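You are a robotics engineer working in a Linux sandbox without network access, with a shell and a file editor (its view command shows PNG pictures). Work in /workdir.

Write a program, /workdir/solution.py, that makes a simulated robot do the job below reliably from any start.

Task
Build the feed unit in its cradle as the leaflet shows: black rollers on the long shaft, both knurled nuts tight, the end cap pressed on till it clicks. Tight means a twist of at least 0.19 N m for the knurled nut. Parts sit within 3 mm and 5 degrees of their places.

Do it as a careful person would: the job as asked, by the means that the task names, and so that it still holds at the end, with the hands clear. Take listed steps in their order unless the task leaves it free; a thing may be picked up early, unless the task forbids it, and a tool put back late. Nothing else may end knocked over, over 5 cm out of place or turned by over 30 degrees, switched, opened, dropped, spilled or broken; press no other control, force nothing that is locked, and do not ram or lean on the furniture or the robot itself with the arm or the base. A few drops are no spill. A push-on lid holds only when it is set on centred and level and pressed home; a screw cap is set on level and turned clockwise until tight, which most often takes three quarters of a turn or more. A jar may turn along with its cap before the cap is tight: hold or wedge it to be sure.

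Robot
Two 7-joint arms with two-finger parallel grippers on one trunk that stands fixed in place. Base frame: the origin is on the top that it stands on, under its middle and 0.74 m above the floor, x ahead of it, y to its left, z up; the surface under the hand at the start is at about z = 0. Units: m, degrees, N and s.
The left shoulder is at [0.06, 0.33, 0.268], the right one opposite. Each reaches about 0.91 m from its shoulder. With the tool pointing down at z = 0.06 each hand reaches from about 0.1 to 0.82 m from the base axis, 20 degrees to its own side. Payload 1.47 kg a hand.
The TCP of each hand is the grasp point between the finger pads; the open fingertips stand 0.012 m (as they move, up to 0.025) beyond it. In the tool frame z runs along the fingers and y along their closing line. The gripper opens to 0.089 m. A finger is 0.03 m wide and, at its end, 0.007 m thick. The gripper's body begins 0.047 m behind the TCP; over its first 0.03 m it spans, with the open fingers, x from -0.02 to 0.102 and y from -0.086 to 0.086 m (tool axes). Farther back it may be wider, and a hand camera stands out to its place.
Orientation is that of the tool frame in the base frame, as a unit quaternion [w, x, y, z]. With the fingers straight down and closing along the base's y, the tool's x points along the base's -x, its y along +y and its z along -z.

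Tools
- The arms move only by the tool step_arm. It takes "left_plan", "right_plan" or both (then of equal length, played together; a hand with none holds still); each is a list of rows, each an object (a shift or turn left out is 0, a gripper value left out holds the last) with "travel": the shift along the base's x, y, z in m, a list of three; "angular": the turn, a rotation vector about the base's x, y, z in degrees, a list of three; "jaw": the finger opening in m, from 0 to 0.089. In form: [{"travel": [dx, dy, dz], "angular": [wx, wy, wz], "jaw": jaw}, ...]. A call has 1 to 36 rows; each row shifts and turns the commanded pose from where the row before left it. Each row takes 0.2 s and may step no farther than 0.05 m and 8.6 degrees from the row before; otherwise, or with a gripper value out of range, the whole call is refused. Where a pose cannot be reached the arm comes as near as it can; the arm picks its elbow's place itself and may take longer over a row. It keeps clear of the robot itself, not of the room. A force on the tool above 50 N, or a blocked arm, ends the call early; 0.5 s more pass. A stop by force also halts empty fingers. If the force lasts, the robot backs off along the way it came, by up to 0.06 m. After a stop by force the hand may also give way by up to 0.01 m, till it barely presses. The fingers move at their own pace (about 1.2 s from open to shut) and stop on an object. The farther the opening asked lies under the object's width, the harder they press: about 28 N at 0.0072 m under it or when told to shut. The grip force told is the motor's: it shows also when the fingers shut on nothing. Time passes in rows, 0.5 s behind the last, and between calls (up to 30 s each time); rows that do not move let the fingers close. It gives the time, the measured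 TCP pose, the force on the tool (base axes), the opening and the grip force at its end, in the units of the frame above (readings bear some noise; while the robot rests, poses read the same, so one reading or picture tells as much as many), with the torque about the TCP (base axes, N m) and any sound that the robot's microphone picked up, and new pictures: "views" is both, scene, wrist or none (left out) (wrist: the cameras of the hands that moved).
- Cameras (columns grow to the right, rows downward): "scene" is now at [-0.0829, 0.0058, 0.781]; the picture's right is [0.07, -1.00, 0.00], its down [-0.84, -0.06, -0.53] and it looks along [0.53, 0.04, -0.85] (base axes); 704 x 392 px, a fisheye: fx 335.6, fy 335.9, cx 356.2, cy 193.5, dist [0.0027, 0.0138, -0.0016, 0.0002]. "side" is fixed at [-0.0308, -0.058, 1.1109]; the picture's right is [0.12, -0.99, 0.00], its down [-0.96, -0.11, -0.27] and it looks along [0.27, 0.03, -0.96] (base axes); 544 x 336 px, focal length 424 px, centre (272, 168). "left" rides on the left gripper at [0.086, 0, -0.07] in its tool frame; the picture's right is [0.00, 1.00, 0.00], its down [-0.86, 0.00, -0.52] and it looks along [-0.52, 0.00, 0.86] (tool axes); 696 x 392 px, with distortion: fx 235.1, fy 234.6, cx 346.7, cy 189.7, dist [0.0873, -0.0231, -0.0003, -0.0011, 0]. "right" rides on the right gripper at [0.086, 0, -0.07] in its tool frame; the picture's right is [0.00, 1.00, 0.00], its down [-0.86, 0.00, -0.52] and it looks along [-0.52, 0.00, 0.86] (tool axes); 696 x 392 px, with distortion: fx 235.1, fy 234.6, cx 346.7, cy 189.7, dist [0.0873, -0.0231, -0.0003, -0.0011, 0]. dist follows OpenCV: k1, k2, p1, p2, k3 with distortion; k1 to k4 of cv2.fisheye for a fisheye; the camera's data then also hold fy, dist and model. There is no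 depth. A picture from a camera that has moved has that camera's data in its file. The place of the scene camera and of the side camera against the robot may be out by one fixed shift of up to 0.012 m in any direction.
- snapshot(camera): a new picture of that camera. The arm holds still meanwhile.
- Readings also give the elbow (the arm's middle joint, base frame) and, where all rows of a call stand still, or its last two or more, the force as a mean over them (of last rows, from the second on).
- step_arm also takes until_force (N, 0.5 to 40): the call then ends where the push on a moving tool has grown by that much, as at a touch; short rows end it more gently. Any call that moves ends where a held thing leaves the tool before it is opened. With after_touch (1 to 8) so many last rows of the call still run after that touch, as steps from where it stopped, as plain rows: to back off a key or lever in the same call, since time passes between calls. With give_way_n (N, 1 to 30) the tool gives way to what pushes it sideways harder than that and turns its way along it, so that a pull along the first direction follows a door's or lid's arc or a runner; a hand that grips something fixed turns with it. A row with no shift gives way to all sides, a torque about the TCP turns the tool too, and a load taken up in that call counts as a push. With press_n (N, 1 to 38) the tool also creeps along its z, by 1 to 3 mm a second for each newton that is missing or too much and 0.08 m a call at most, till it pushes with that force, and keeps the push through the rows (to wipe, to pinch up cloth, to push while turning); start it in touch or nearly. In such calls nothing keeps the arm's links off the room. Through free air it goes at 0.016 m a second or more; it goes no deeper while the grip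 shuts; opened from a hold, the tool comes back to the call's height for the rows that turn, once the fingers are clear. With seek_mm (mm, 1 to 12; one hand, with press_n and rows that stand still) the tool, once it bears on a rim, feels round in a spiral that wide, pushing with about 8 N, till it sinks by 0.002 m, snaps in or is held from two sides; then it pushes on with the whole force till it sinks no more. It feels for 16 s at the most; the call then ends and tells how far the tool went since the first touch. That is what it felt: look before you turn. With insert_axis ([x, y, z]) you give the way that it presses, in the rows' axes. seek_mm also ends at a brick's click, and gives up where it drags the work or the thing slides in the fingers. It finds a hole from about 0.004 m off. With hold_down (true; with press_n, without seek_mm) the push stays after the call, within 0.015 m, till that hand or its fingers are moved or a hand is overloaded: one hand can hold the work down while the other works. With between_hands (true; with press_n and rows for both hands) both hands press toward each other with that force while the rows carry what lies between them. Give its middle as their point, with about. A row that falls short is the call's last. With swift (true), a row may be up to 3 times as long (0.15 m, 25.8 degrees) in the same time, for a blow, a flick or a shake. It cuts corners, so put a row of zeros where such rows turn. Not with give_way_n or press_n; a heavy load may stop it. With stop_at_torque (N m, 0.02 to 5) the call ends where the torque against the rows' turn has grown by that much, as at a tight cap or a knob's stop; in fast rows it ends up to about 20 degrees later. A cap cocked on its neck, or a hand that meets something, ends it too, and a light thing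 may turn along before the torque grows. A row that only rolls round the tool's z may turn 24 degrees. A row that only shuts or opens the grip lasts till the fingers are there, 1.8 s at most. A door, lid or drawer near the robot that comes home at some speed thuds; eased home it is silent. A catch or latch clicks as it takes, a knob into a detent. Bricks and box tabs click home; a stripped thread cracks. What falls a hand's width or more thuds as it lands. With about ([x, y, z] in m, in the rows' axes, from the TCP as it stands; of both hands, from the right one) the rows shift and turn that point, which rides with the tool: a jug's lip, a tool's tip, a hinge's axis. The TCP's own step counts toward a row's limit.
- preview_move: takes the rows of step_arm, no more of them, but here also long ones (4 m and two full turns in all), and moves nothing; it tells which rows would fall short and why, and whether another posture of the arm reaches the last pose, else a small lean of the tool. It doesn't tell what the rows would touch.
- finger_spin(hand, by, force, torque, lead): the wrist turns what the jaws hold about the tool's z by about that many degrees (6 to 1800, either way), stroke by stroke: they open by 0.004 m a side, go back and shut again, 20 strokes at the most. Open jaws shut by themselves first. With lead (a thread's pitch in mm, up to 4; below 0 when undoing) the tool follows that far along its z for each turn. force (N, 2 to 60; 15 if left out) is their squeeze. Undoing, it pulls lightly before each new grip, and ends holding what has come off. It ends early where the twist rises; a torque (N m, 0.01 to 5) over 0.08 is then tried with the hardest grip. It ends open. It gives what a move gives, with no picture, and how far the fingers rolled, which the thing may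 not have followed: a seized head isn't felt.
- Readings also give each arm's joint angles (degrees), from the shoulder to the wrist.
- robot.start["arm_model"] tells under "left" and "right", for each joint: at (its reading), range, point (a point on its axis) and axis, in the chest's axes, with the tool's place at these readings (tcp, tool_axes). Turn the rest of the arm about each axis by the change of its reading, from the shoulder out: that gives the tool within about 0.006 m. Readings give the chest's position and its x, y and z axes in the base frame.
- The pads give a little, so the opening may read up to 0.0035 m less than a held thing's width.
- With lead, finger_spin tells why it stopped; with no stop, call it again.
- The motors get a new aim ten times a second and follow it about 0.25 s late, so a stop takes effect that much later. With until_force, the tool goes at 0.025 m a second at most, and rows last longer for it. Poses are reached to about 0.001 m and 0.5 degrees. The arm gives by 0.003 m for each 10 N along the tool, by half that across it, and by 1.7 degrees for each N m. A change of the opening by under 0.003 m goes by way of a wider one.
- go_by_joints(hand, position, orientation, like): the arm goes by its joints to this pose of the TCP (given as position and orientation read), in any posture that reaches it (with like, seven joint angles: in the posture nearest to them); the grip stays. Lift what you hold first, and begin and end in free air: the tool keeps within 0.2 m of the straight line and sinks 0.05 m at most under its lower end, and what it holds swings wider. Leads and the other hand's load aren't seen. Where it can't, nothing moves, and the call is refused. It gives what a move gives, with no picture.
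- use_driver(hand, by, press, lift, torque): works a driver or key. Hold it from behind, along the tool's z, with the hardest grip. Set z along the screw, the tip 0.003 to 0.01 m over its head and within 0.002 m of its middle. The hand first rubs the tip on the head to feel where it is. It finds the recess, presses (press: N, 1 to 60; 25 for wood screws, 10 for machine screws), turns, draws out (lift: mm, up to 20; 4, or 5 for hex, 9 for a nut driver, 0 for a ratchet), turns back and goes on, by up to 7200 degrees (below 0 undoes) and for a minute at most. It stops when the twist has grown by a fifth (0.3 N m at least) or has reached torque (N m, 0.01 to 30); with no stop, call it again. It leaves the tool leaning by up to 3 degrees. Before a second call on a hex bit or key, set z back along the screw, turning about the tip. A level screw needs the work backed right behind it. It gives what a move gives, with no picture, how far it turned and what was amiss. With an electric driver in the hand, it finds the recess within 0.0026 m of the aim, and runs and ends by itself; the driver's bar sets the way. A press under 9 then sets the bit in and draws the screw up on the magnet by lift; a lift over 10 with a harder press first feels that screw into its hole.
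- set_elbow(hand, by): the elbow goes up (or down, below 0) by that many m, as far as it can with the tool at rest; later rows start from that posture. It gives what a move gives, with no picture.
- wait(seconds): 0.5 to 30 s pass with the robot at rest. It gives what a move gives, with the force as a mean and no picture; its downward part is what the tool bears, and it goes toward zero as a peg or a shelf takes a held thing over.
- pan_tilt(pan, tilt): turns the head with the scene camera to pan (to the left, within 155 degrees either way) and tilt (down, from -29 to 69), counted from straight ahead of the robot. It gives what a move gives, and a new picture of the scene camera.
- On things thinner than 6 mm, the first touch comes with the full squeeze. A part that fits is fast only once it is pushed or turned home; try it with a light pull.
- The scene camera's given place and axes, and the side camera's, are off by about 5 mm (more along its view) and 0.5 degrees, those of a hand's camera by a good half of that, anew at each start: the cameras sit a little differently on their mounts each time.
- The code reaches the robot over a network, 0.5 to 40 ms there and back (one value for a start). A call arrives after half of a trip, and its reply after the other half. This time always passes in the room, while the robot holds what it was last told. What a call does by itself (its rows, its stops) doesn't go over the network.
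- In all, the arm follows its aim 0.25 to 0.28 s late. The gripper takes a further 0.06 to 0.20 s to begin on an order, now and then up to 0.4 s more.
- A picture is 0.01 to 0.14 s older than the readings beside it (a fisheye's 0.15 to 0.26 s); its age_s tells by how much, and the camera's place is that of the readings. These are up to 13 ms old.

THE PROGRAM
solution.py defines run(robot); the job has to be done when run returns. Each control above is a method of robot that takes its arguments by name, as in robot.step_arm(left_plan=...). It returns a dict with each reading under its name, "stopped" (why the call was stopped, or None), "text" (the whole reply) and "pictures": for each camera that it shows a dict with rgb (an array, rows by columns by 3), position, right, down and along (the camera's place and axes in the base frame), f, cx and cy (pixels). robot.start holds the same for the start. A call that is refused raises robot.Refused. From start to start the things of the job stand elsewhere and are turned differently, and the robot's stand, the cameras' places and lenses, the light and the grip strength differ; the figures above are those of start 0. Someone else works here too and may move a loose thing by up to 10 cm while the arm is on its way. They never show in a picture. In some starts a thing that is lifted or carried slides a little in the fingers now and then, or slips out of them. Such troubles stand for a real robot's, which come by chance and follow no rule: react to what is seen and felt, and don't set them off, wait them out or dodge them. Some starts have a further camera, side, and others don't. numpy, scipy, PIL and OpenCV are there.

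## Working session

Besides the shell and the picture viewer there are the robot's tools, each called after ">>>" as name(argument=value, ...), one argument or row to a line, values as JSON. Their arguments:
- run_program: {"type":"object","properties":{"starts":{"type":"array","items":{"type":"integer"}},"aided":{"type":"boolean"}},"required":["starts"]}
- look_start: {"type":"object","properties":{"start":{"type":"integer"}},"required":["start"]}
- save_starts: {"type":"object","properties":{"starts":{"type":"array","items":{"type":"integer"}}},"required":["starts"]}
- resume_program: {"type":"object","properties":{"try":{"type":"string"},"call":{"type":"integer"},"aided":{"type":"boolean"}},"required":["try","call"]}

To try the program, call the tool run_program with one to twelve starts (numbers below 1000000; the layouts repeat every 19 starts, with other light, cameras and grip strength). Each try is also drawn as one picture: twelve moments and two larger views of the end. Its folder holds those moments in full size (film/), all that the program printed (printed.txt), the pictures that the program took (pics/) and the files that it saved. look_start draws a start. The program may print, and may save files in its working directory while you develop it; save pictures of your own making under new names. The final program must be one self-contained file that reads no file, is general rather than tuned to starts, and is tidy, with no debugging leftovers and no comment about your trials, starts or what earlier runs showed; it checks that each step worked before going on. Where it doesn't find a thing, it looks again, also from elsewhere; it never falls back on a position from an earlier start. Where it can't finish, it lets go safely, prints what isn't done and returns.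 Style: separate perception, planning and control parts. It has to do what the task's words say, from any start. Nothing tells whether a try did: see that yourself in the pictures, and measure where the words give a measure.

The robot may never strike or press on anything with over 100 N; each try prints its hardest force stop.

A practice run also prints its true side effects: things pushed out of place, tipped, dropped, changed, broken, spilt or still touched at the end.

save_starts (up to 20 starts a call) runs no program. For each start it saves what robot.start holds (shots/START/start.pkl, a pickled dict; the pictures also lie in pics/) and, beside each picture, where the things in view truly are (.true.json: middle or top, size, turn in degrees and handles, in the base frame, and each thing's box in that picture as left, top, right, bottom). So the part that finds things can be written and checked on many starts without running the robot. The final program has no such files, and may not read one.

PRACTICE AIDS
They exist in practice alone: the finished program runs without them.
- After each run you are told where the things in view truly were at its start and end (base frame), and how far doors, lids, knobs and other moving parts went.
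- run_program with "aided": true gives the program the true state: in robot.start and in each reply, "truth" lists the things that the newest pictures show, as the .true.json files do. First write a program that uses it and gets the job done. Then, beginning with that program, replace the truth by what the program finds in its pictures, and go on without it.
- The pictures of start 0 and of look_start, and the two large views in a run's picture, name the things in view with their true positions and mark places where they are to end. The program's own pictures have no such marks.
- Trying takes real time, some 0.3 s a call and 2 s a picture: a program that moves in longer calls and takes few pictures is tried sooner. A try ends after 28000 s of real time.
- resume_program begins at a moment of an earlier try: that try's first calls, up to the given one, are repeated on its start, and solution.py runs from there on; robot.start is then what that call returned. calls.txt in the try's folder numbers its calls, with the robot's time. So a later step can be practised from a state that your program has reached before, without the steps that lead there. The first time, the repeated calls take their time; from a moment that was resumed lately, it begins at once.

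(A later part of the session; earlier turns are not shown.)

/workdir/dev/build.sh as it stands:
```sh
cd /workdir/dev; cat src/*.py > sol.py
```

```bash
cd /workdir/dev; sed -n 290,540p src/b_see.py
```

```text
def median_colour(view, thing, edges):
    return np.median(view.colours(in_base(thing, edges)[0]), axis=0) + 1


def is_colour_of(kind, face, bench):
    """Whether a turned part of this kind could have that colour, judged against the bench where lightness matters."""
    light, green, blue = face.mean() / bench.mean(), face[1] / face[0], face[2] / face[0]
    grey = 0.83 < green < 1.15 and 0.72 < blue < 1.25
    return {BUSH: green < 0.85 and green - blue > 0.15,
            PULLEY: green - blue > 0.1,
            CAP: green < 0.8 and green - blue < 0.15,
            NUT: grey and light > 0.9,
            BLACK_ROLLER: grey and light < 1.1 and face.mean() < 175,
            WHITE_ROLLER: grey and (light > 1.3 or face.mean() > 175)}.get(kind, grey and light > 0.7)


def colour_fits(thing, view):
    """Whether the top of an upright thing has its kind's colour, and a dark bore where there should be one."""
    kind = thing.kind
    bench = median_colour(view, thing, circle(kind.radius + 15 * MM))
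    if isinstance(kind, Slab):
        face = median_colour(view, thing, circle(0.4 * kind.width, kind.height))
        greener = face[1] / face[0] - bench[1] / bench[0]
        return face.mean() < 1.1 * bench.mean() and face[1] < 1.2 * face[0] if kind in (HOLDER, BLOCK) else greener > 0.1
    face = median_colour(view, thing, circle((kind.radius + kind.bore) / 2, kind.height))
    hollow = median_colour(view, thing, circle(kind.bore / 2.5, kind.height)).mean() < 0.8 * face.mean()
    return is_colour_of(kind, face, bench) and (kind is WHITE_ROLLER or hollow == (kind.height in kind.mouths))


def judged(thing, views):
    """Refines a candidate in the views that overlook it, and scores it by the better half of them."""
    views = [view for view in views if view.overlooks(thing.point(up=thing.kind.height))]
    fitting = [view for view in views if colour_fits(thing, view)]
    if not fitting:
        return thing
    thing = fit_on_table(thing, fitting)
    scores = sorted([agreement(thing, view) for view in fitting] + [0] * len(views), reverse=True)
    thing.score = np.mean(scores[:len(views) // 2 + 1])
    return thing


def best_apart(things):
    """The things, best first, without those that overlap a better one."""
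    kept = []
    for thing in sorted(things, key=lambda t: -t.score):
        if all(apart(thing.place, other.place) > 0.8 * min(thing.kind.radius + other.kind.radius, 0.05) for other in kept):
            kept.append(thing)
    return kept


def find_round_parts(views, middle, half, kinds=tuple(SMALL_PARTS)):
    """The small parts that stand upright on the bench within half of middle."""
    found = []
    for height in {kind.height for kind in kinds}:
        edges = EdgeMap(views, height - 0.3 * MM, 1.2 * MM, middle, half)
        for kind in (kind for kind in kinds if kind.height == height):
            face = [circle(kind.radius, count=120)] + [circle(kind.bore, count=80)] * (kind.height in kind.mouths)
            found += [judged(Thing(kind, at_height(edges.points[cell], 0)), views)
                      for cell in edges.peaks(edges.response(*joined(face)), 0.2, 16)]
    return best_apart(thing for thing in found if thing.score > 0.36)


def find_slabs(views, kind, middle, half):
    """The flat parts of one kind that lie on the bench within half of middle."""
    edges = EdgeMap(views, kind.height, 2.5 * MM, middle, np.add(half, kind.radius))
    points, tangents = slab_outline(kind, UP)
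    turns = [turn_z(yaw) for yaw in np.arange(0, 180, 2.5)]
    responses = np.array([edges.response(points @ turn.T, tangents @ turn.T) for turn in turns])
    best_turn = responses.argmax(axis=0)
    found = [judged(Thing(kind, at_height(edges.points[cell], 0), turns[best_turn[cell]]), views)
             for cell in edges.peaks(responses.max(axis=0), 0.25, 6)]
    return best_apart(thing for thing in found if thing.score > 0.36)


def directions(step, steepest=90):
    """Unit vectors about step degrees apart, up to steepest degrees above and below the level."""
    rises = np.linspace(-steepest, steepest, 1 + 2 * round(steepest / step))
    return [turn_z(yaw) @ turn_y(-rise)[:, 0] for rise in rises
            for yaw in np.linspace(0, 360, 1 + int(359 / step * np.cos(np.radians(rise))), endpoint=False)]


def lattice(low, high, cell):
    return np.stack(np.meshgrid(*(np.arange(a, b + cell / 2, cell) for a, b in zip(low, high))), -1).reshape(-1, len(low))


def outline_responses(things, view, middles, cell):
    """How well the picture bears out each thing's outline (rows) when it is shifted to each of the middles."""
    centre, shown = things[0].middle, view.shows(middles)
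    if not shown.any():
        return np.zeros((len(things), len(middles))), shown
    pixel = (centre - view.eye) @ view.axes[:, 2] / view.focal[0]
    scale = min(1.0, 1.4 * pixel / cell)
    margin = 2 + int(0.8 * things[0].kind.size * scale / pixel)
    pixels = np.round((view.project(np.where(shown[:, None], middles, middles[shown][0])) + 0.5) * scale - 0.5).astype(int)
    (left, top), (right, bottom) = pixels.min(axis=0), pixels.max(axis=0) + 2 * margin + 1
    field = cv2.resize(view.edge_field, None, fx=scale, fy=scale, interpolation=cv2.INTER_AREA)
    field = np.pad(field, ((margin, margin + 1), (margin, margin + 1), (0, 0)))[top:bottom, left:right]
    responses = []
    for thing in things:
        points, tangents = in_base(thing, outline(thing, view))
        x, y = view.normals(points, tangents).T
        columns, rows = np.clip(np.round((view.project(points) - view.project(centre)) * scale), -margin, margin).T
        stencil = np.zeros((2 * margin + 1, 2 * margin + 1, 2), np.float32)
        np.add.at(stencil, (margin + rows.astype(int), margin + columns.astype(int)), np.c_[x * x - y * y, 2 * x * y])
        response = cv2.matchTemplate(field, stencil / len(points), cv2.TM_CCORR)
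        responses.append(response[pixels[:, 1] - top, pixels[:, 0] - left] * shown)
    return np.array(responses), shown


def likely_poses(kind, views, middles, cell, axes, floors):
    """A turned part's best pose for each axis, best first. floors: how high it could rest at each of the middles."""
    things = [Thing.tumbled(kind, middles.mean(axis=0), axis) for axis in axes]
    total, seen = map(sum, zip(*(outline_responses(things, view, middles, cell) for view in views)))
    gaps = middles[:, 2] - np.array([thing.middle[2] - thing.extent()[0] for thing in things])[:, None]
    slack = 1.5 * MM + cell / 2
    scores = total / (seen + 1) * ((gaps > -slack) & (gaps < floors(middles) + slack))
    return [Thing.tumbled(kind, middles[scores[best].argmax()], axes[best], scores[best].max())
            for best in np.argsort(-scores.max(axis=1))[:20]]


def fit_tumbled(thing, views, floors):
    """Refines the whole pose of a turned part, and marks it down for the views that show another colour."""
    def pose_of(values):
        return Thing.tumbled(thing.kind, thing.middle + values[:3] * MM, thing.axes @ [*values[3:] * MM, thing.kind.size / 2])

    views = [view for view in views if view.shows(thing.middle)]
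    if len(views) < 2:
        return pose_of(np.zeros(5))
    fitted = fit_pose(views + [view.hues for view in views], pose_of, 5)
    if not -2.5 * MM < fitted.extent()[0] < floors(fitted.middle[None])[0] + 3.5 * MM:
        fitted.score *= 0.7 * (floors(fitted.middle[None])[0] >= 0)
    radius, low, high = max(thing.kind.steps, key=lambda step: step[0])
    surface = joined([circle(0.8 * radius, z, 16) for z in np.linspace(low, high, 4)])
    around = Thing(None, fitted.middle), circle(thing.kind.size + 20 * MM)
    shade = 1.0 if thing.kind in (BLACK_ROLLER, WHITE_ROLLER) else 0.6
    fitted.score *= 0.3 + 0.7 * np.sqrt(np.mean([
        is_colour_of(thing.kind, median_colour(view, fitted, surface), shade * median_colour(view, *around))
        for view in views]))
    return fitted


def examine(guess, views, floors):
    """How a turned part lies near a guess at it, from close views that stand round it."""
    kind, slender = guess.kind, guess.kind.height > 8 * guess.kind.radius
    span, step = [0.4 * kind.size + 4 * MM] * 2 + [0.015], 6 if slender else 15
    rough = likely_poses(kind, views, lattice(guess.middle - span, guess.middle + span, kind.size / 20), kind.size / 20,
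                         directions(step, 24 if slender else 90), floors)[:12]
    if slender:
        cell, best = 1.5 * MM, rough[0]
        axes = [best.axes @ [*np.radians(nudge), 1] for nudge in lattice([-9, -6], [9, 6], 1.5)]
        middles = lattice([-6 * cell, -4 * cell, -9 * cell], [6 * cell, 4 * cell, 9 * cell], cell) @ best.axes.T
        rough = [thing for way in (1, -1)
                 for thing in likely_poses(kind, views, best.middle + middles, cell, way * np.array(axes), floors)[:3]]
    best = max((fit_tumbled(thing, views, floors) for thing in rough), key=lambda thing: thing.score)
    if not slender:
        return best
    either_way = [Thing.tumbled(kind, best.middle + slide * best.axes[:, 2], way * best.axes[:, 2], best.score)
                  for way in (1, -1) for slide in np.arange(-3, 3.1, 0.25) * MM]
    return max(either_way, key=lambda thing: sum(support(thing, view) for view in views))


def find_tumbled(kind, views, middle, half, floors):
    """Guesses at where a turned part lies, any way up, within half of middle; the likeliest first."""
    tile, cell = 0.08, max(2 * MM, kind.size / 35)
    axes = directions(4, 0)[:45] if kind.height > 8 * kind.radius else directions(20, 0) + directions(45)
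    found = []
    for x, y in lattice(np.subtract(middle[:2], half) + tile / 2, np.add(middle[:2], half), tile):
        low, high = np.array([x - tile / 2, y - tile / 2, 4 * MM]), np.array([x + tile / 2, y + tile / 2, 4 * MM])
        high[2] += floors(lattice(low, high, 0.01)).max(initial=0) + max(kind.radius, 10 * MM)
        over = sorted((view for view in views if view.overlooks(np.array([x, y, 0]))),
                      key=lambda view: np.linalg.norm(view.eye - [x, y, 0]))[:4]
        if len(over) > 1:
            rough = likely_poses(kind, over, lattice(low, high, cell), cell, axes, floors)
            found += [fit_tumbled(thing, over, floors) for thing in best_apart(rough)[:4]]
    return best_apart(found)


def upright_support(views, foot, radius, low, high):
    """From 0 to 1: how clearly the views show the sides of an upright rod between two heights."""
    supports = []
    for view in views:
        points, tangents = joined(flanks(radius, low, high, view.eye - foot, 2 * MM))
        if view.shows(foot + points).all():
            supports.append(view.edge_support(foot + points, tangents).mean())
    return np.mean(supports) if supports else 0.0


def frame_or_plate(thing, views):
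    """The lower frame and the top plate share their outline; one has posts where the other has holes."""
    views = [view for view in views if view.overlooks(thing.place)]
    posts = np.mean([upright_support(views, thing.point(along), 4 * MM, 88 * MM, top) for along, _, top in FRAME.posts])
    mouths = in_base(thing, joined([circle(radius, PLATE.height, 24, along) for along, _, radius in PLATE.holes[2:]]))
    holes = np.mean(np.concatenate([view.edge_support(*mouths)[view.shows(mouths[0])] for view in views]))
    thing.kind = FRAME if posts > holes - 0.25 else PLATE
    return thing


def find_leaflet(views, cradle):
    """The middle of the leaflet's lower edge: where the bench behind the cradle gives way to pale card."""
    def paleness(inside, outside):
        steps = [np.tanh((view.colours(inside) - view.colours(outside)).mean(-1) / 40) * view.shows(inside)
                 for view in views]
        return np.mean(steps, axis=(0, 2))

    axes = turn_z(wrap(cradle.yaw - 90, 180))
    ahead, left, _ = axes.T
    starts = cradle.place + np.outer(np.arange(0.10, 0.36, 2 * MM), ahead)
    edge = starts[:, None] + np.outer(np.linspace(-0.15, 0.15, 40), left)
    start = starts[np.argmax(paleness(edge + 3 * MM * ahead, edge - 4 * MM * ahead))]
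    middles = start + np.outer(np.arange(-0.2, 0.2, 2 * MM), left)
    slope = middles[:, None] + np.outer(np.linspace(0.005, 0.12, 30), UP + LEAFLET_LEAN * ahead)
    sides = sum(paleness(slope + way * (LEAFLET_WIDTH / 2 - 3 * MM), slope + way * (LEAFLET_WIDTH / 2 + 5 * MM))
                for way in (left, -left))
    return Thing(None, middles[np.argmax(sides)], axes)


def calibrate(sightings, things, mount):
    """Finds how a camera sits on its mount, and refines the things, from their outlines in that camera's views.

    Each sighting is (view, index into things, the thing's pose as it seems in that view). Gives (mount, things).
    """
    views = {view for view, _, _ in sightings}

    def apply(values):
        for view in views:
            view.remount(values[:6] * MM)
        return [thing.moved(dx * MM, dy * MM, dyaw * isinstance(thing.kind, Slab))
                for thing, (dx, dy, dyaw) in zip(things, values[6:].reshape(-1, 3))]

    def misfit(values):
        posed = apply(values)
        return np.concatenate([match(posed[index]) for match, (_, index, _) in zip(matches, sightings)]
                              + [0.03 * values[:6]])

    solution = np.r_[mount / MM, np.zeros(3 * len(things))]
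    for reach in (3, 2, 1.5, 1.5):
        matches = [match_edges(seeming, view, reach) for view, _, seeming in sightings]
        solution = robust_step(misfit, solution, 0.15 * reach)
        refined = apply(solution)
        sightings = [(view, index, refined[index]) for view, index, _ in sightings]
    return solution[:6] * MM, refined
```

```bash
cd /workdir/dev; cat data.py t_survey.py t_fall.py; ls ../runs ../pics
```

```text
import pickle,glob,json,numpy as np
from PIL import Image
np.set_printoptions(precision=2,suppress=True,linewidth=170)
def survey(s): return pickle.load(open(glob.glob(f'/workdir/runs/00[789]_start{s+19}/log.pkl')[0],'rb'))[1:]
def log(n): return pickle.load(open(glob.glob(f'/workdir/runs/{n:03d}_start*/log.pkl')[0],'rb'))
def truth(s):
    th={}
    for f in glob.glob(f'/workdir/shots/{s}/pics/*.true.json'):
        for t in json.load(open(f))['things']: th[(t['name'],tuple(t['centre']))]=t
    return list(th.values())
def cradle_xy(s):
    t=[t for t in truth(s) if t['name']=='long drive shaft'][0]['centre']; return np.array([t[0]-0.07,t[1]-0.299,0])
def drop(s): return pickle.load(open(f'/workdir/runs/011_start{s}/drop.pkl','rb'))
def pic(d,n):
    f=glob.glob(f'/workdir/runs/{d}/pics/{n:03d}_*.png')[0]; j=json.load(open(f[:-3]+'json')); j['rgb']=np.array(Image.open(f).convert('RGB')); return j
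from sol import *
from data import *
import time,sys
K={'flanged bush':BUSH,'spacer sleeve':SPACER,'rubber roller':BLACK_ROLLER,'nylon roller':WHITE_ROLLER,'knurled nut':NUT,'belt pulley':PULLEY,'end cap':CAP,'lower frame':FRAME,'top plate':PLATE}
for s in map(int,sys.argv[1:]):
    t0=time.time(); L=survey(s); V=[View(l[2]) for l in L]; out=''
    for vs in (V[:6],V[6:]):
        sg=[]
        for v in vs:
            if v.overlooks(cradle_xy(s)):
                f=find_slabs([v],CRADLE,cradle_xy(s),0.05)
                if f: sg.append((v,0,f[0]))
        m,(cr,)=calibrate(sg,[sg[0][2]],np.zeros(6))
        for v in vs: v.remount(m)
        out+=f' n{len(sg)} {(cr.place-cradle_xy(s))[:2]*1000} {cr.yaw:.1f}'
    mid,half=cr.place,(0.33,0.42)
    R=find_round_parts(V,mid,half); t1=time.time()
    S=[frame_or_plate(t,V) for t in find_slabs(V,FRAME,mid,half)]; H=find_slabs(V,HOLDER,mid,half); B=find_slabs(V,BLOCK,mid,half); lf=find_leaflet(V,cr)
    print('==',s,out,'t',round(t1-t0),round(time.time()-t1),'leaf',(lf.place-cr.place)[:2]*100,[(t.kind.name[:3],round(float(t.score),2),t.dbg) for t in S],'H',*[np.r_[(t.place-cr.place)[:2]*100,t.score] for t in H],'B',*[np.r_[(t.place-cr.place)[:2]*100,t.score] for t in B])
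    print('   ',' | '.join(k.name[:5]+' '+' '.join('%d'%(t.score*100) for t in R if t.kind is k)+('' if sum(t.kind is k for t in R)==n else ' !!') for k,n in SMALL_PARTS.items()),
       'miss',[(t['name'],t['centre']) for t in truth(s) if t['name'] in K and not any(r.kind is K[t['name']] and apart(r.place,t['centre'])<0.003 for r in R+S)],flush=True)
    pickle.dump([(t.kind.name if t.kind else None,t.place,t.axes,t.score) for t in R+S+H+B+[cr,lf]],open(f'world{s}.pkl','wb'))
from sol import *
from data import *
import time,sys,os
K={'flanged bush':BUSH,'spacer sleeve':SPACER,'rubber roller':BLACK_ROLLER,'nylon roller':WHITE_ROLLER,'knurled nut':NUT,'belt pulley':PULLEY,'end cap':CAP,'long drive shaft':LONG_SHAFT,'short idler shaft':SHORT_SHAFT}
N={k.name:k for k in [*K.values(),FRAME,PLATE,CRADLE,HOLDER,BLOCK]}; N[None]=None
rng=np.random.default_rng(0)
if __name__=='__main__':
  for s in map(int,sys.argv[2:]):
    D=drop(s); views=lambda m:[View(p[2],D[p[1][0].upper()]) for p in D['pics'] if m[1]<p[0]<=m[2]]
    if sys.argv[1]=='close':
      for m in D['marks']:
        if m[0]!="close" or m[3]["tilt"]%180==0: continue
        k=K[m[3]['name']]; c=np.array(m[3]['centre']); t0=time.time()
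        b=examine(Thing.tumbled(k,c+rng.normal(0,0.003,3),UP),views(m),lambda m:0.02+0*m[:,0]); w=[examine(Thing.tumbled(k,c+d,UP),views(m),lambda m:0.02+0*m[:,0]).score for d in ([0.045,0,0],[-0.03,0.035,0],[-0.03,-0.035,0]) if k.size<0.05]
        print(s,k.name[:7],m[3]['tilt'],'%.0f'%b.lean,np.round((b.middle-c)*1000),'%.2f'%b.score,np.array(w),flush=True)
    else:
      import re
      T=[Thing(N[n],p,a) for n,p,a in D['things0']]; cr=[t for t in T if t.kind is CRADLE][0]
      for l in open(f'/workdir/runs/011_start{s}/printed.txt'):
        if l.startswith('##'):
            xy=np.array(re.search(r'\[([^\]]*)\]',l).group(1).split(),float)/1000; T=[t for t in T if apart(t.place,xy)>0.002]
      T.append(Thing(FRAME,cr.point(up=0.008),cr.axes))
      V=views([m for m in D['marks'] if m[0]=='survey'][0]); tiles=[]
      for m in D['marks']:
        if m[0]!='drop': continue
        k=N[m[1]]; t0=time.time(); F=find_tumbled(k,V,cr.place,(0.3,0.36),resting_heights(T,k))
        tr=[x[3] for x in D['marks'] if x[0]=='close' and K[x[3]['name']] is k]
        print(k.name[:4],len(tr),':',' '.join('%.0f'%(100*f.score)+'*'*any(apart(f.middle,t['centre'])<0.3*k.size for t in tr) for f in F[:5]),'t%.0f'%(time.time()-t0),end=' | ',flush=True)
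        if not tr:
          for f in F[:2]:
            v=min((v for v in V if v.shows(f.middle)),key=lambda v:apart(v.eye,f.middle)); im=cv2.resize(cv2.getRectSubPix(v.rgb.astype(np.uint8),(44,44),tuple(map(float,v.project(f.middle)))),(110,110),interpolation=cv2.INTER_CUBIC); cv2.putText(im,f"{s} {k.name[-3:]} {f.lean:.0f} {f.score:.2f}",(2,12),0,0.38,(255,255,0)); tiles.append(im)
      print(); pickle.dump(tiles,open(f'/tmp/tiles{s}.pkl','wb'))
../pics:
m.png
worlds.png

../runs:
002_start0
003_start0
004_start0
005_start0
006_start0
007_start21
007_start22
008_start19
008_start20
008_start23
008_start24
008_start25
008_start26
008_start27
008_start28
008_start29
009_start30
009_start31
009_start32
009_start33
009_start34
009_start35
009_start36
009_start37
010_start16
010_start17
010_start2
011_start0
011_start1
011_start10
011_start11
011_start12
011_start13
011_start14
011_start3
011_start4
011_start7
011_start8
```

View /workdir/start0/pics/000_scene.png

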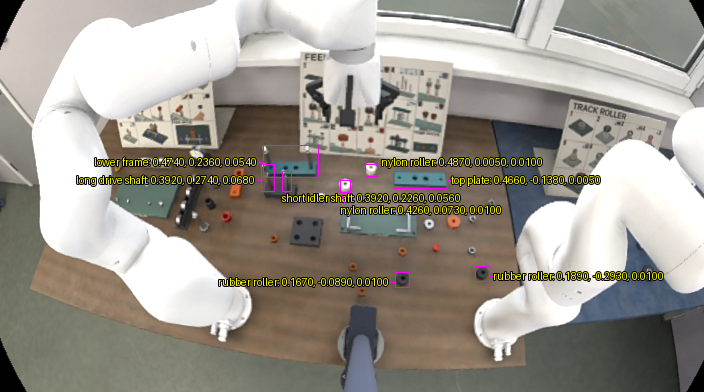

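View /workdir/pics/worlds.png

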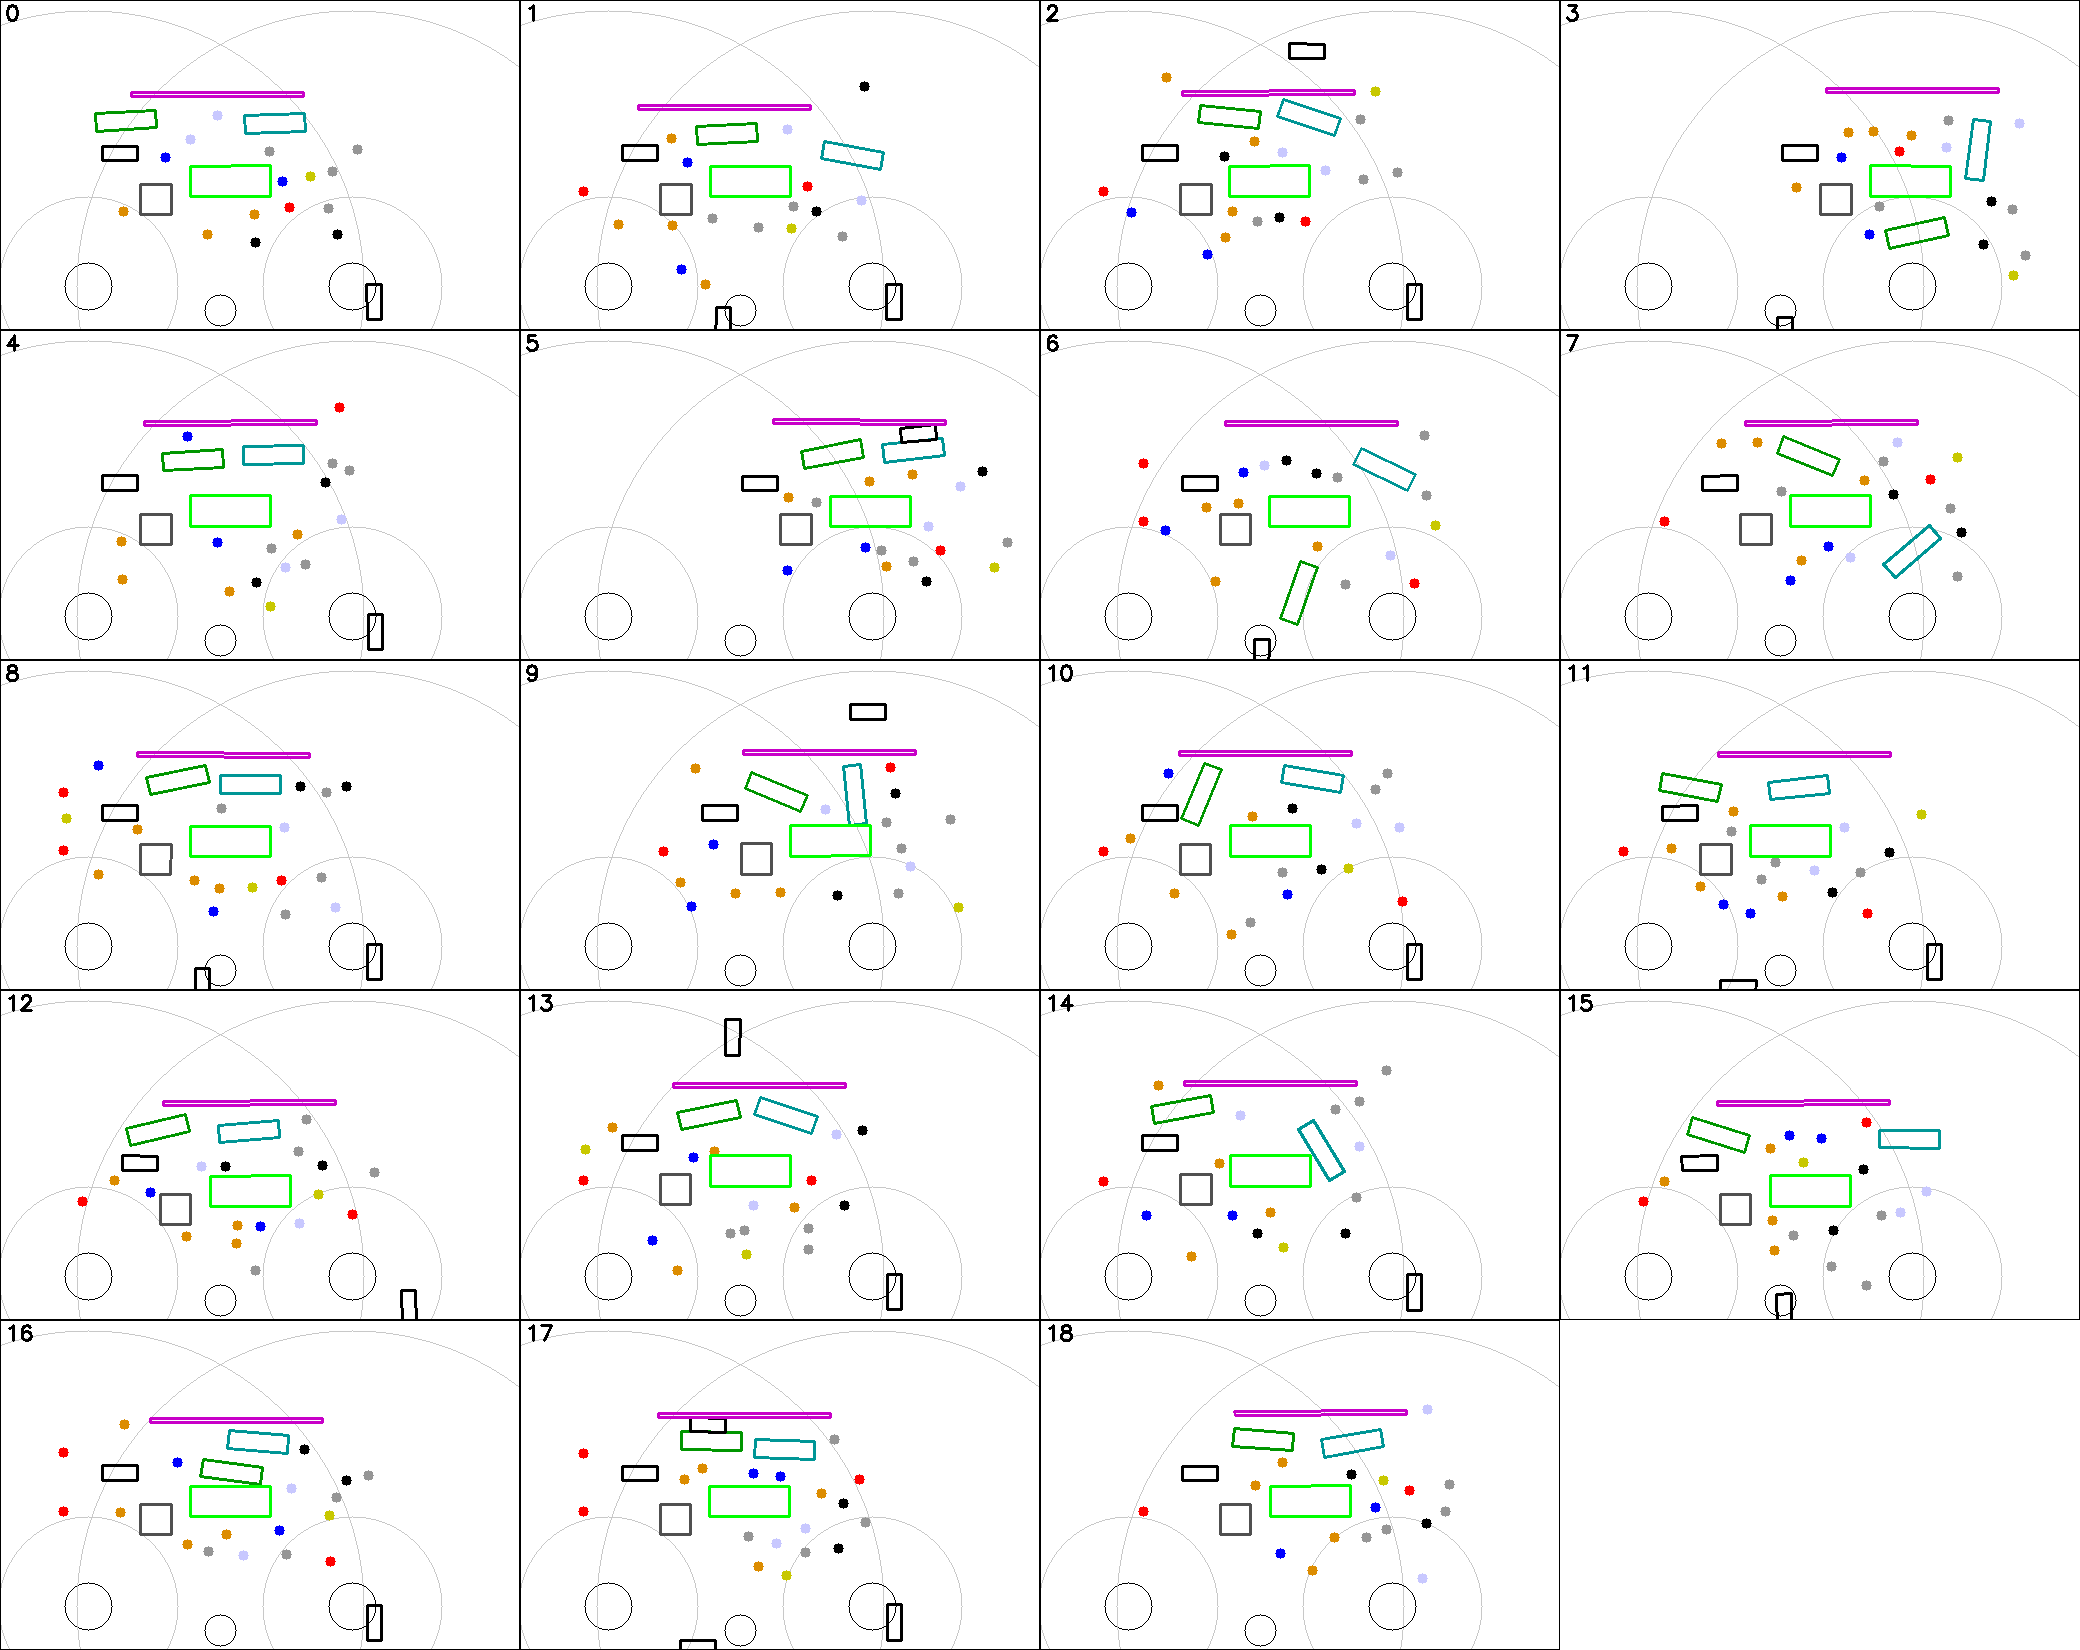

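```bash
cd /workdir/dev; sh build.sh; sed -i 's/,t.dbg) for/) for/' t_survey.py; (OMP_NUM_THREADS=1 python t_survey.py 0 1 2 3 4 5 6 7 8 9 > /tmp/s1.txt 2>&1 &) ; OMP_NUM_THREADS=1 python t_survey.py 10 11 12 13 14 15 16 17 18 > /tmp/s2.txt 2>&1; sleep 25; cat /tmp/s1.txt /tmp/s2.txt
```

```text
== 0  n5 [0.37 0.22] 90.0 n4 [-0.02 -0.09] 90.1 t 5 2 leaf [21.6   3.03] [('top', 0.77), ('low', 0.74)] H [ 6.96 27.5   0.52] [-30.28 -36.04   0.4 ] B [-4.59 18.54  0.47]
    flang 49 48 47 !! | space 44 43 43 41 | black 59 55 | white 69 58 | knurl 48 46 | belt  61 | end c 54 miss [('flanged bush', [0.129, 0.006, 0.009])]
== 1  n5 [0.51 0.33] 90.0 n4 [-0.05 -0.95] 90.0 t 5 2 leaf [18.4   6.41] [('top', 0.77), ('low', 0.7)] H [ 7.03 27.57  0.53] [-36.05   6.81   0.44] [-30.26 -35.92   0.39] B [-4.59 18.59  0.47]
    flang 56 55 55 49 | space 62 60 56 54 | black 61 54 | white 71 70 | knurl 65 64 | belt  61 | end c 56 56 !! miss []
== 2  n5 [ 1.07 -0.19] 90.0 n4 [0.19 0.16] 90.1 t 5 2 leaf [22.    0.44] [('top', 0.69), ('low', 0.66)] H [-30.13 -36.13   0.46] [ 7.01 27.49  0.45] B [-4.58 18.52  0.4 ]
    flang 50 41 40 39 | space 54 51 50 50 | black 53 51 | white 71 68 | knurl 62 60 | belt  60 | end c 54 44 !! miss []
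== 3  n5 [0.94 0.19] 90.1 n4 [ 0.08 -0.84] 89.9 t 5 2 leaf [22.6  -0.63] [('top', 0.78), ('low', 0.73)] H [ 7.05 27.55  0.54] [-38.54  31.36   0.42] B [-4.54 18.56  0.47]
    flang 54 52 49 !! | space 49 48 47 41 | black 63 60 | white 66 65 | knurl 56 52 | belt  57 | end c 57 miss [('flanged bush', [0.447, -0.232, 0.009])]
== 4  n5 [ 0.32 -0.86] 90.0 n4 [ 0.47 -0.62] 90.0 t 6 3 leaf [22.    0.01] [('top', 0.81), ('low', 0.67)] H [ 6.97 27.54  0.61] [-30.26 -36.28   0.39] B [-4.61 18.55  0.49]
    flang 56 53 51 50 | space 70 62 61 59 | black 63 56 | white 72 61 | knurl 63 61 | belt  61 | end c 61 miss []
== 5  n5 [0.16 0.72] 90.0 n4 [-0.42 -0.6 ] 89.8 t 6 2 leaf [22.41  2.73] [('top', 0.73), ('low', 0.67)] H [ 6.99 27.55  0.45] B [-4.55 18.56  0.45]
    flang 45 44 43 40 | space 54 52 50 45 | black 56 52 | white 73 64 | knurl 48 46 | belt  59 | end c 55 miss []
== 6  n6 [0.42 1.53] 90.1 n4 [-0.25  0.2 ] 90.1 t 5 2 leaf [22.   -0.38] [('top', 0.77), ('low', 0.65)] H [ 6.99 27.56  0.62] [-36.38  12.03   0.4 ] B [-4.59 18.67  0.47]
    flang 59 58 57 53 | space 70 70 69 62 | black 66 62 | white 66 64 | knurl 68 64 | belt  63 | end c 54 51 !! miss []
== 7  n5 [ 0.09 -0.31] 90.1 n4 [ 0.55 -0.41] 90.2 t 5 2 leaf [22.   -0.33] [('top', 0.75), ('low', 0.64)] H [ 6.94 27.51  0.49] B [-4.64 18.56  0.41]
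    flang 47 47 46 42 | space 65 64 59 58 | black 62 60 | white 73 69 | knurl 60 55 | belt  61 | end c 61 36 !! miss []
== 8  n5 [ 0.53 -0.46] 90.1 n4 [-0.3  -0.79] 89.8 t 5 2 leaf [21.6   1.74] [('top', 0.74), ('low', 0.68)] H [ 7.07 27.58  0.61] [-36.12   6.96   0.42] [-30.13 -36.08   0.4 ] B [-4.56 18.64  0.47]
    flang 54 53 50 50 | space 71 66 65 63 | black 73 71 | white 71 66 | knurl 63 58 | belt  61 | end c 59 53 !! miss []
== 9  n5 [ 0.64 -1.35] 90.1 n4 [ 1.12 -0.83] 90.1 t 5 2 leaf [22.    0.24] [('low', 0.69), ('top', 0.68)] H [ 6.92 27.5   0.49] [32.2  -9.45  0.36] B [-4.61 18.51  0.46]
    flang 46 45 42 39 | space 60 59 57 56 | black 58 55 | white 66 66 | knurl 54 48 | belt  59 | end c 59 51 !! miss []
== 10  n5 [ 0.58 -0.14] 90.0 n4 [ 0.14 -0.08] 90.1 t 5 2 leaf [22.    1.03] [('top', 0.79), ('low', 0.7)] H [ 7.   27.52  0.58] [-30.29 -36.11   0.4 ] B [-4.58 18.58  0.5 ]
    flang 57 57 52 50 | space 69 69 65 59 | black 68 65 | white 67 65 | knurl 66 62 | belt  60 | end c 55 55 !! miss []
== 11  n5 [0.44 0.56] 90.0 n4 [ 0.44 -0.63] 90.1 t 5 2 leaf [21.61 -3.55] [('top', 0.75), ('low', 0.69)] H [ 6.94 27.58  0.52] [-30.32 -36.02   0.41] [-36.63  12.97   0.38] B [-4.62 18.57  0.43]
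    flang 49 47 47 45 | space 48 48 46 46 | black 63 61 | white 70 68 | knurl 52 45 | belt  62 | end c 56 miss []
== 12  n5 [0.59 0.27] 90.0 n4 [ 0.05 -0.25] 90.1 t 5 2 leaf [22.    0.05] [('top', 0.77), ('low', 0.7)] H [ 7.   27.57  0.54] B [-4.64 18.61  0.45]
    flang 58 57 54 53 | space 66 65 63 58 | black 67 64 | white 74 73 | knurl 66 64 | belt  64 | end c 57 48 !! miss []
== 13  n5 [ 1.22 -0.35] 90.0 n4 [ 0.17 -0.89] 90.0 t 5 2 leaf [21.4 -2.2] [('top', 0.76), ('low', 0.62)] H [ 7.06 27.58  0.63] [-30.2  -36.06   0.42] B [-4.56 18.65  0.49]
    flang 61 59 54 51 | space 68 65 61 55 | black 70 66 | white 68 64 | knurl 68 63 | belt  56 | end c 61 miss []
== 14  n5 [-0.24 -0.17] 90.0 n4 [ 0.16 -0.54] 90.0 t 6 3 leaf [22.   -0.02] [('top', 0.8), ('low', 0.74)] H [ 7.01 27.52  0.57] [-30.36 -36.05   0.42] B [-4.59 18.58  0.49]
    flang 56 53 51 49 | space 77 61 59 56 | black 63 60 | white 72 67 | knurl 57 49 | belt  59 | end c 53 40 !! miss []
== 15  n4 [0.21 0.89] 90.2 n4 [ 0.69 -0.1 ] 90.1 t 6 2 leaf [22.    1.64] [('top', 0.76), ('low', 0.69)] H [ 6.94 27.61  0.48] B [-4.69 18.58  0.44]
    flang 55 54 52 48 | space 56 54 52 45 | black 59 55 | white 70 70 | knurl 52 50 | belt  58 | end c 57 41 !! miss []
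== 16  n5 [-0.4  -0.39] 90.1 n4 [-0.07 -0.53] 90.0 t 5 2 leaf [20.2  -1.61] [('top', 0.78), ('low', 0.68)] H [ 7.07 27.58  0.57] [-30.47 -36.12   0.38] B [-4.6  18.56  0.45]
    flang 60 59 58 52 | space 71 69 67 64 | black 71 69 | white 68 68 | knurl 67 64 | belt  61 | end c 56 47 !! miss []
== 17  n5 [0.16 0.06] 90.0 n4 [-0.21  0.34] 90.1 t 5 2 leaf [21.4   1.23] [('top', 0.65), ('low', 0.6)] H [ 6.97 27.5   0.51] [-30.3  -36.11   0.41] [-36.66  12.93   0.39] B [-4.59 18.6   0.46]
    flang 51 43 42 37 | space 53 52 52 45 | black 55 47 | white 66 66 | knurl 50 46 | belt  61 | end c 58 44 !! miss []
== 18  n5 [-0.22  0.66] 90.0 n4 [ 0.15 -0.26] 90.2 t 5 2 leaf [22.01 -2.72] [('top', 0.75), ('low', 0.68)] H [ 6.95 27.57  0.58] B [-4.63 18.61  0.45]
    flang 58 57 56 56 | space 67 67 66 64 | black 65 61 | white 78 72 | knurl 67 62 | belt  66 | end c 61 46 !! miss []
```

```bash
cd /workdir/dev; grep -n "close\|survey\|marks" x2.py | cut -c1-260; grep -h "^##" ../runs/010_start*/printed.txt ../runs/011_start*/printed.txt | cut -c1-175 | awk 'NR%5==0' | head -24; grep -h "nut" -A5 ../runs/010_start16/printed.txt | cut -c1-420 | head -16; ls ../runs/010_start16; tail -5 ../runs/010_start16/printed.txt | cut -c1-400
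```

```text
119:    def save(): pickle.dump(dict(L=L.mount,R=R.mount,pics=robot.pics,marks=marks,things0=things0),open('drop.pkl','wb'))
120:    marks=[]; things0=[(t.kind and t.kind.name,t.place,t.axes) for t in things]
134:            k=rng.integers(len(rows)); rows[k]['jaw']=a.width+0.004; a.step(rows+[{}]*3); marks.append(('drop',kind.name,a.pose.place,k/len(rows)))
141:        marks.append(('survey',n0,robot.n))
153:                    marks.append(('close',n0,robot.n,t)); break
## 192 short shaft left yaw 120 clr 67.8 [391.39 225.92] [0. 0.] [0. 0.] 0.00 w 0.0078 [ -0.14   0.   109.4 ] dy -0.4 None
## 349 spacer sleeve right yaw 210 clr 48.0 [ 387.86 -370.4 ] [-0.85 -0.01] [-0.11  0.42] 0.53 w 0.0165 [ 0.27  0.   27.8 ] dy 0.4 [-0.24  0.72  0.41]
## 501 flanged bush right yaw 290 clr 21.3 [215.13  80.58] [-1.89 -0.67] [0.75 0.68] 0.46 w 0.0196 [ 0.21  0.   36.6 ] dy -0.0 [-0.24 -0.38  0.41]
## 68 lower frame left yaw 268.9979091936236 clr 14.6 [473.08  70.51] [-0.68 -0.32] [0. 0.] 0.76 w 0.044 [-7.76  0.   25.61] dy 0.6 None
## 131 flanged bush left yaw 280 clr 33.4 [421.24  13.77] [-0.24  0.45] [ 0.66 -0.47] 0.51 w 0.0193 [ 0.05  0.   36.5 ] dy -0.3 [-0.35  0.31  0.39]
## 277 black roller right yaw 280 clr 20.2 [231.07 -47.45] [-0.18  0.14] [-0.55  0.17] 0.52 w 0.0295 [-0.38  0.   31.1 ] dy -0.5 [-0.17 -1.17  0.37]
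## 427 white roller right yaw 180 clr 17.0 [391.74 -54.94] [-0.22 -0.12] [-0.22  0.1 ] 0.62 w 0.0294 [-0.5  0.  30.6] dy -0.2 [-0.1  -0.11  0.53]
## 128 black roller left yaw 240 clr 27.1 [166.94 -89.36] [0.49 0.01] [0.45 0.09] 0.59 w 0.0295 [-0.19  0.   30.6 ] dy 0.3 [-0.36  0.86  0.45]
## 100 flanged bush left yaw 270 clr 11.4 [429.06 173.22] [-0.11  0.01] [ 0.6  -0.01] 0.58 w 0.0196 [-0.48  0.   36.91] dy -0.6 [-0.39  0.12  0.41]
## 65 lower frame left yaw 157.51434475014642 clr 25.9 [440.07 145.65] [-0.64  0.61] [0. 0.] 0.75 w 0.0442 [-8.09  0.   25.19] dy 0.2 None
## 163 belt pulley left yaw 120 clr 44.3 [ 252.08 -220.65] [ 0.48 -0.13] [ 0.15 -0.19] 0.59 w 0.0359 [ 0.3  0.  25.9] dy -0.2 [-1.41 -0.43  0.51]
## 126 white roller left yaw 260 clr 18.6 [ 355.13 -162.54] [0.22 0.38] [-0.25 -0.5 ] 0.69 w 0.0299 [-0.11  0.   30.8 ] dy 0.3 [-0.17  0.34  0.45]
## 91 flanged bush left yaw 20 clr 16.5 [186.51 -44.65] [0.16 0.23] [0.3  0.02] 0.66 w 0.0195 [-0.81  0.   36.9 ] dy -0.2 [-0.23  0.07  0.58]
## 67 lower frame left yaw 281.83468354897707 clr 23.1 [463.14  78.32] [-0.36 -0.51] [0. 0.] 0.69 w 0.044 [-7.65  0.   25.59] dy 0.6 None
## 227 belt pulley left yaw 190 clr -5.7 [114.16 -15.48] [ 0.39 -0.42] [-0.4   0.07] 0.59 w 0.0362 [-0.54  0.   26.1 ] dy 0.2 [-0.17  0.52  0.57]
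## 123 black roller left yaw 240 clr 34.4 [ 167.45 -213.8 ] [-0.53  0.21] [0.36 0.13] 0.53 w 0.0293 [ 0.47  0.   30.09] dy -0.9 [0.38 0.   0.52]
## 90 flanged bush left yaw 260 clr 20.2 [ 263.61 -192.85] [-0.97  0.71] [0.53 0.08] 0.51 w 0.0198 [ 0.13  0.   35.7 ] dy -0.1 [-0.1  -0.02  0.41]
## 164 long shaft left yaw 220 clr 19.1 [391.81 273.62] [0. 0.] [0. 0.] 0.00 w 0.0081 [  0.29   0.   115.1 ] dy 0.0 None
## 145 knurled nut left yaw 210 clr 16.0 [147.94 -24.9 ] [0.46 0.57] [-0.68 -0.63] 0.43 w 0.0255 [ 0.54  0.   28.7 ] dy 0.1 [-0.3   0.31  0.4 ]
## 115 spacer sleeve left yaw 240 clr 36.2 [ 139.25 -163.27] [-1.03 -0.29] [-0.45 -0.73] 0.54 w 0.0165 [ 0.88  0.   27.3 ] dy -0.1 [-0.32  0.3   0.53]
## 563 knurled nut left yaw 110 clr 38.3 [418.83 105.81] [-0.07  0.09] [-0.77  0.4 ] 0.49 w 0.0254 [-0.77  0.   29.5 ] dy -0.1 [0.35 0.58 0.46]
   n567 inhand [1.03 0.22 0.42] tip [ 0.12 -0.96] 0.44 at [ -0.21  -0.61 117.8 ] > [ -0.21  -0.21 115.1 ] True [ 0.2 -1.3 -0.7]
      spin [  0.45   1.2  112.3 ] clock: 755.3
left_position: [0.3222, 0.0356, 0.1418]
left_orientation: [0.001, 0.16, 0.987, -0.004]
left_wrist_force: [0.1, -0.4, 0.1]
--
## 596 knurled nut left yaw 170 clr 16.9 [ 247.96 -148.  ] [-0.15  0.19] [0.54 0.36] 0.47 w 0.0252 [ 0.67  0.   28.4 ] dy 0.8 [0.07 0.42 0.49]
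   n600 inhand [-0.35  0.38  0.41] tip [-0.39 -0.57] 0.52 at [  0.68   0.61 118.1 ] > [  0.23   0.44 112.5 ] True [-0.5  0.8  0.3]
      spin [ -0.74   1.46 109.71] clock: 952.2
left_position: [0.3212, -0.0852, 0.1381]
left_orientation: [0.002, 0.484, 0.875, 0.009]
left_wrist_force: [0.3, 0.1, -0.9]
calls.txt
film
film.png
pics
printed.txt
solution.py
state.pkl
trace.txt
        ~~~~^^^^^^
  File "solution.py", line 770, in pick
    _,c,a,t,yaw=max(best,key=lambda b:b[0]); use(a); things.remove(t)
                ~~~^^^^^^^^^^^^^^^^^^^^^^^^
ValueError: max() iterable argument is empty
```

```bash
cd /workdir; grep -h "left the tool" -B3 -A1 runs/01[01]_start*/trace.txt | cut -c1-260; cat dev/mont.py; cat dev/t_prev.py | head -30
```

```text
133 190.3 step_arm left {} [405.   94.   36.8] [-0.1, 0.0, 0.0] 0.0193 None {"left joints allow a turn about the tool's z of": [360.0, -30.0]}
134 wait {'seconds': 0.5}
135 snapshot {'camera': 'left'}
136 196.2 step_arm left {} [351.5   6.8 210.4] [-1.0, -1.2, -0.1] 0.0 stopped in row 22 (left hand): the held thing left the tool; the commanded pose is now the measured one {"left joints allow a turn about the tool's z of": [190.0, -150.0], 'heard': 'thud', '
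--
452 518.2 step_arm right {} [ 479.5 -121.5   25.9] [-0.3, -1.2, -0.2] 0.0441 None {"right joints allow a turn about the tool's z of": [200.0, -170.0]}
453 wait {'seconds': 0.5}
454 snapshot {'camera': 'right'}
455 521.1 step_arm right {} [436.7 -91.5 208.8] [-0.7, 0.1, 0.4] 0.0 stopped in row 7 (right hand): the held thing left the tool; the commanded pose is now the measured one {"right joints allow a turn about the tool's z of": [210.0, -180.0], 'stopped in row 7 
--
60 wait {'seconds': 0.5}
61 snapshot {'camera': 'left'}
62 97.9 step_arm left {} [271.7 -82.8  44.7] [-0.7, 0.8, 1.9] 0.034 None {}
63 99.0 step_arm left {} [271.8 -82.5  44.4] [-0.5, 0.5, 1.2] 0.0 stopped in row 1 (left hand): the held thing left the tool; the commanded pose is now the measured one {}
64 99.7 step_arm left {} [272.7 -82.5  45.3] [0.3, 0.2, -0.2] 0.0 stopped in row 1 (left hand): the held thing left the tool; the commanded pose is now the measured one {}
65 100.5 step_arm left {} [271.8 -83.3  44.4] [1.3, -0.2, 1.8] 0.0 None {}
--
90 wait {'seconds': 0.5}
91 snapshot {'camera': 'left'}
92 177.0 step_arm left {} [187.3 -44.2 184.9] [0.1, 0.2, 0.2] 0.0002 None {}
93 177.7 step_arm left {} [187.6 -44.3 184.9] [0.2, -0.8, 0.2] 0.0002 stopped in row 1 (left hand): the held thing left the tool; the commanded pose is now the measured one {}
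94 186.1 step_arm left {} [ 91.6 680.  350.8] [0.5, -0.6, 0.7] 0.0002 None {}
import sys
from PIL import Image
def mont(files,out,cols=2,scale=1,rot=False):
    ims=[Image.open(f).convert('RGB') for f in files]
    if rot: ims=[i.rotate(180) for i in ims]
    ims=[i.resize((int(i.width*scale),int(i.height*scale)),Image.LANCZOS) for i in ims]
    w=max(i.width for i in ims);h=max(i.height for i in ims)
    W=Image.new('RGB',(w*cols,h*((len(ims)+cols-1)//cols)))
    for k,i in enumerate(ims): W.paste(i,(k%cols*w,k//cols*h))
    W.save(out)
if __name__=='__main__':
    mont(sys.argv[5:],sys.argv[1],int(sys.argv[2]),float(sys.argv[3]),int(sys.argv[4]))
from sol import *
import pickle,re,collections
R=pickle.load(open('../runs/011_start3/prev.pkl','rb')); sh=np.array([0.06,-0.33,0.268])
T=collections.defaultdict(str); why=collections.Counter()
for r,rel,tilt,n,rep in R:
    t=rep['text']; ok='every row is in reach' in t
    w=re.findall(r'\(([^;)]*)',t); why.update(set(w))
    g=Pose(at_height(sh+r*turn_z(20)[:,0],0.03),tool_axes(20+rel,tilt))
    m=in_reach(g,sh)
    T[r,rel]+={(1,1):'#',(1,0):'+',(0,1):'X',(0,0):'.'}[int(ok),int(m)]
for r in sorted({k[0] for k in T}): print('%.2f'%r,' '.join(T[k].center(8) for k in T if k[0]==r))
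print(why); print(R[0][4]); print(R[300][4])
```

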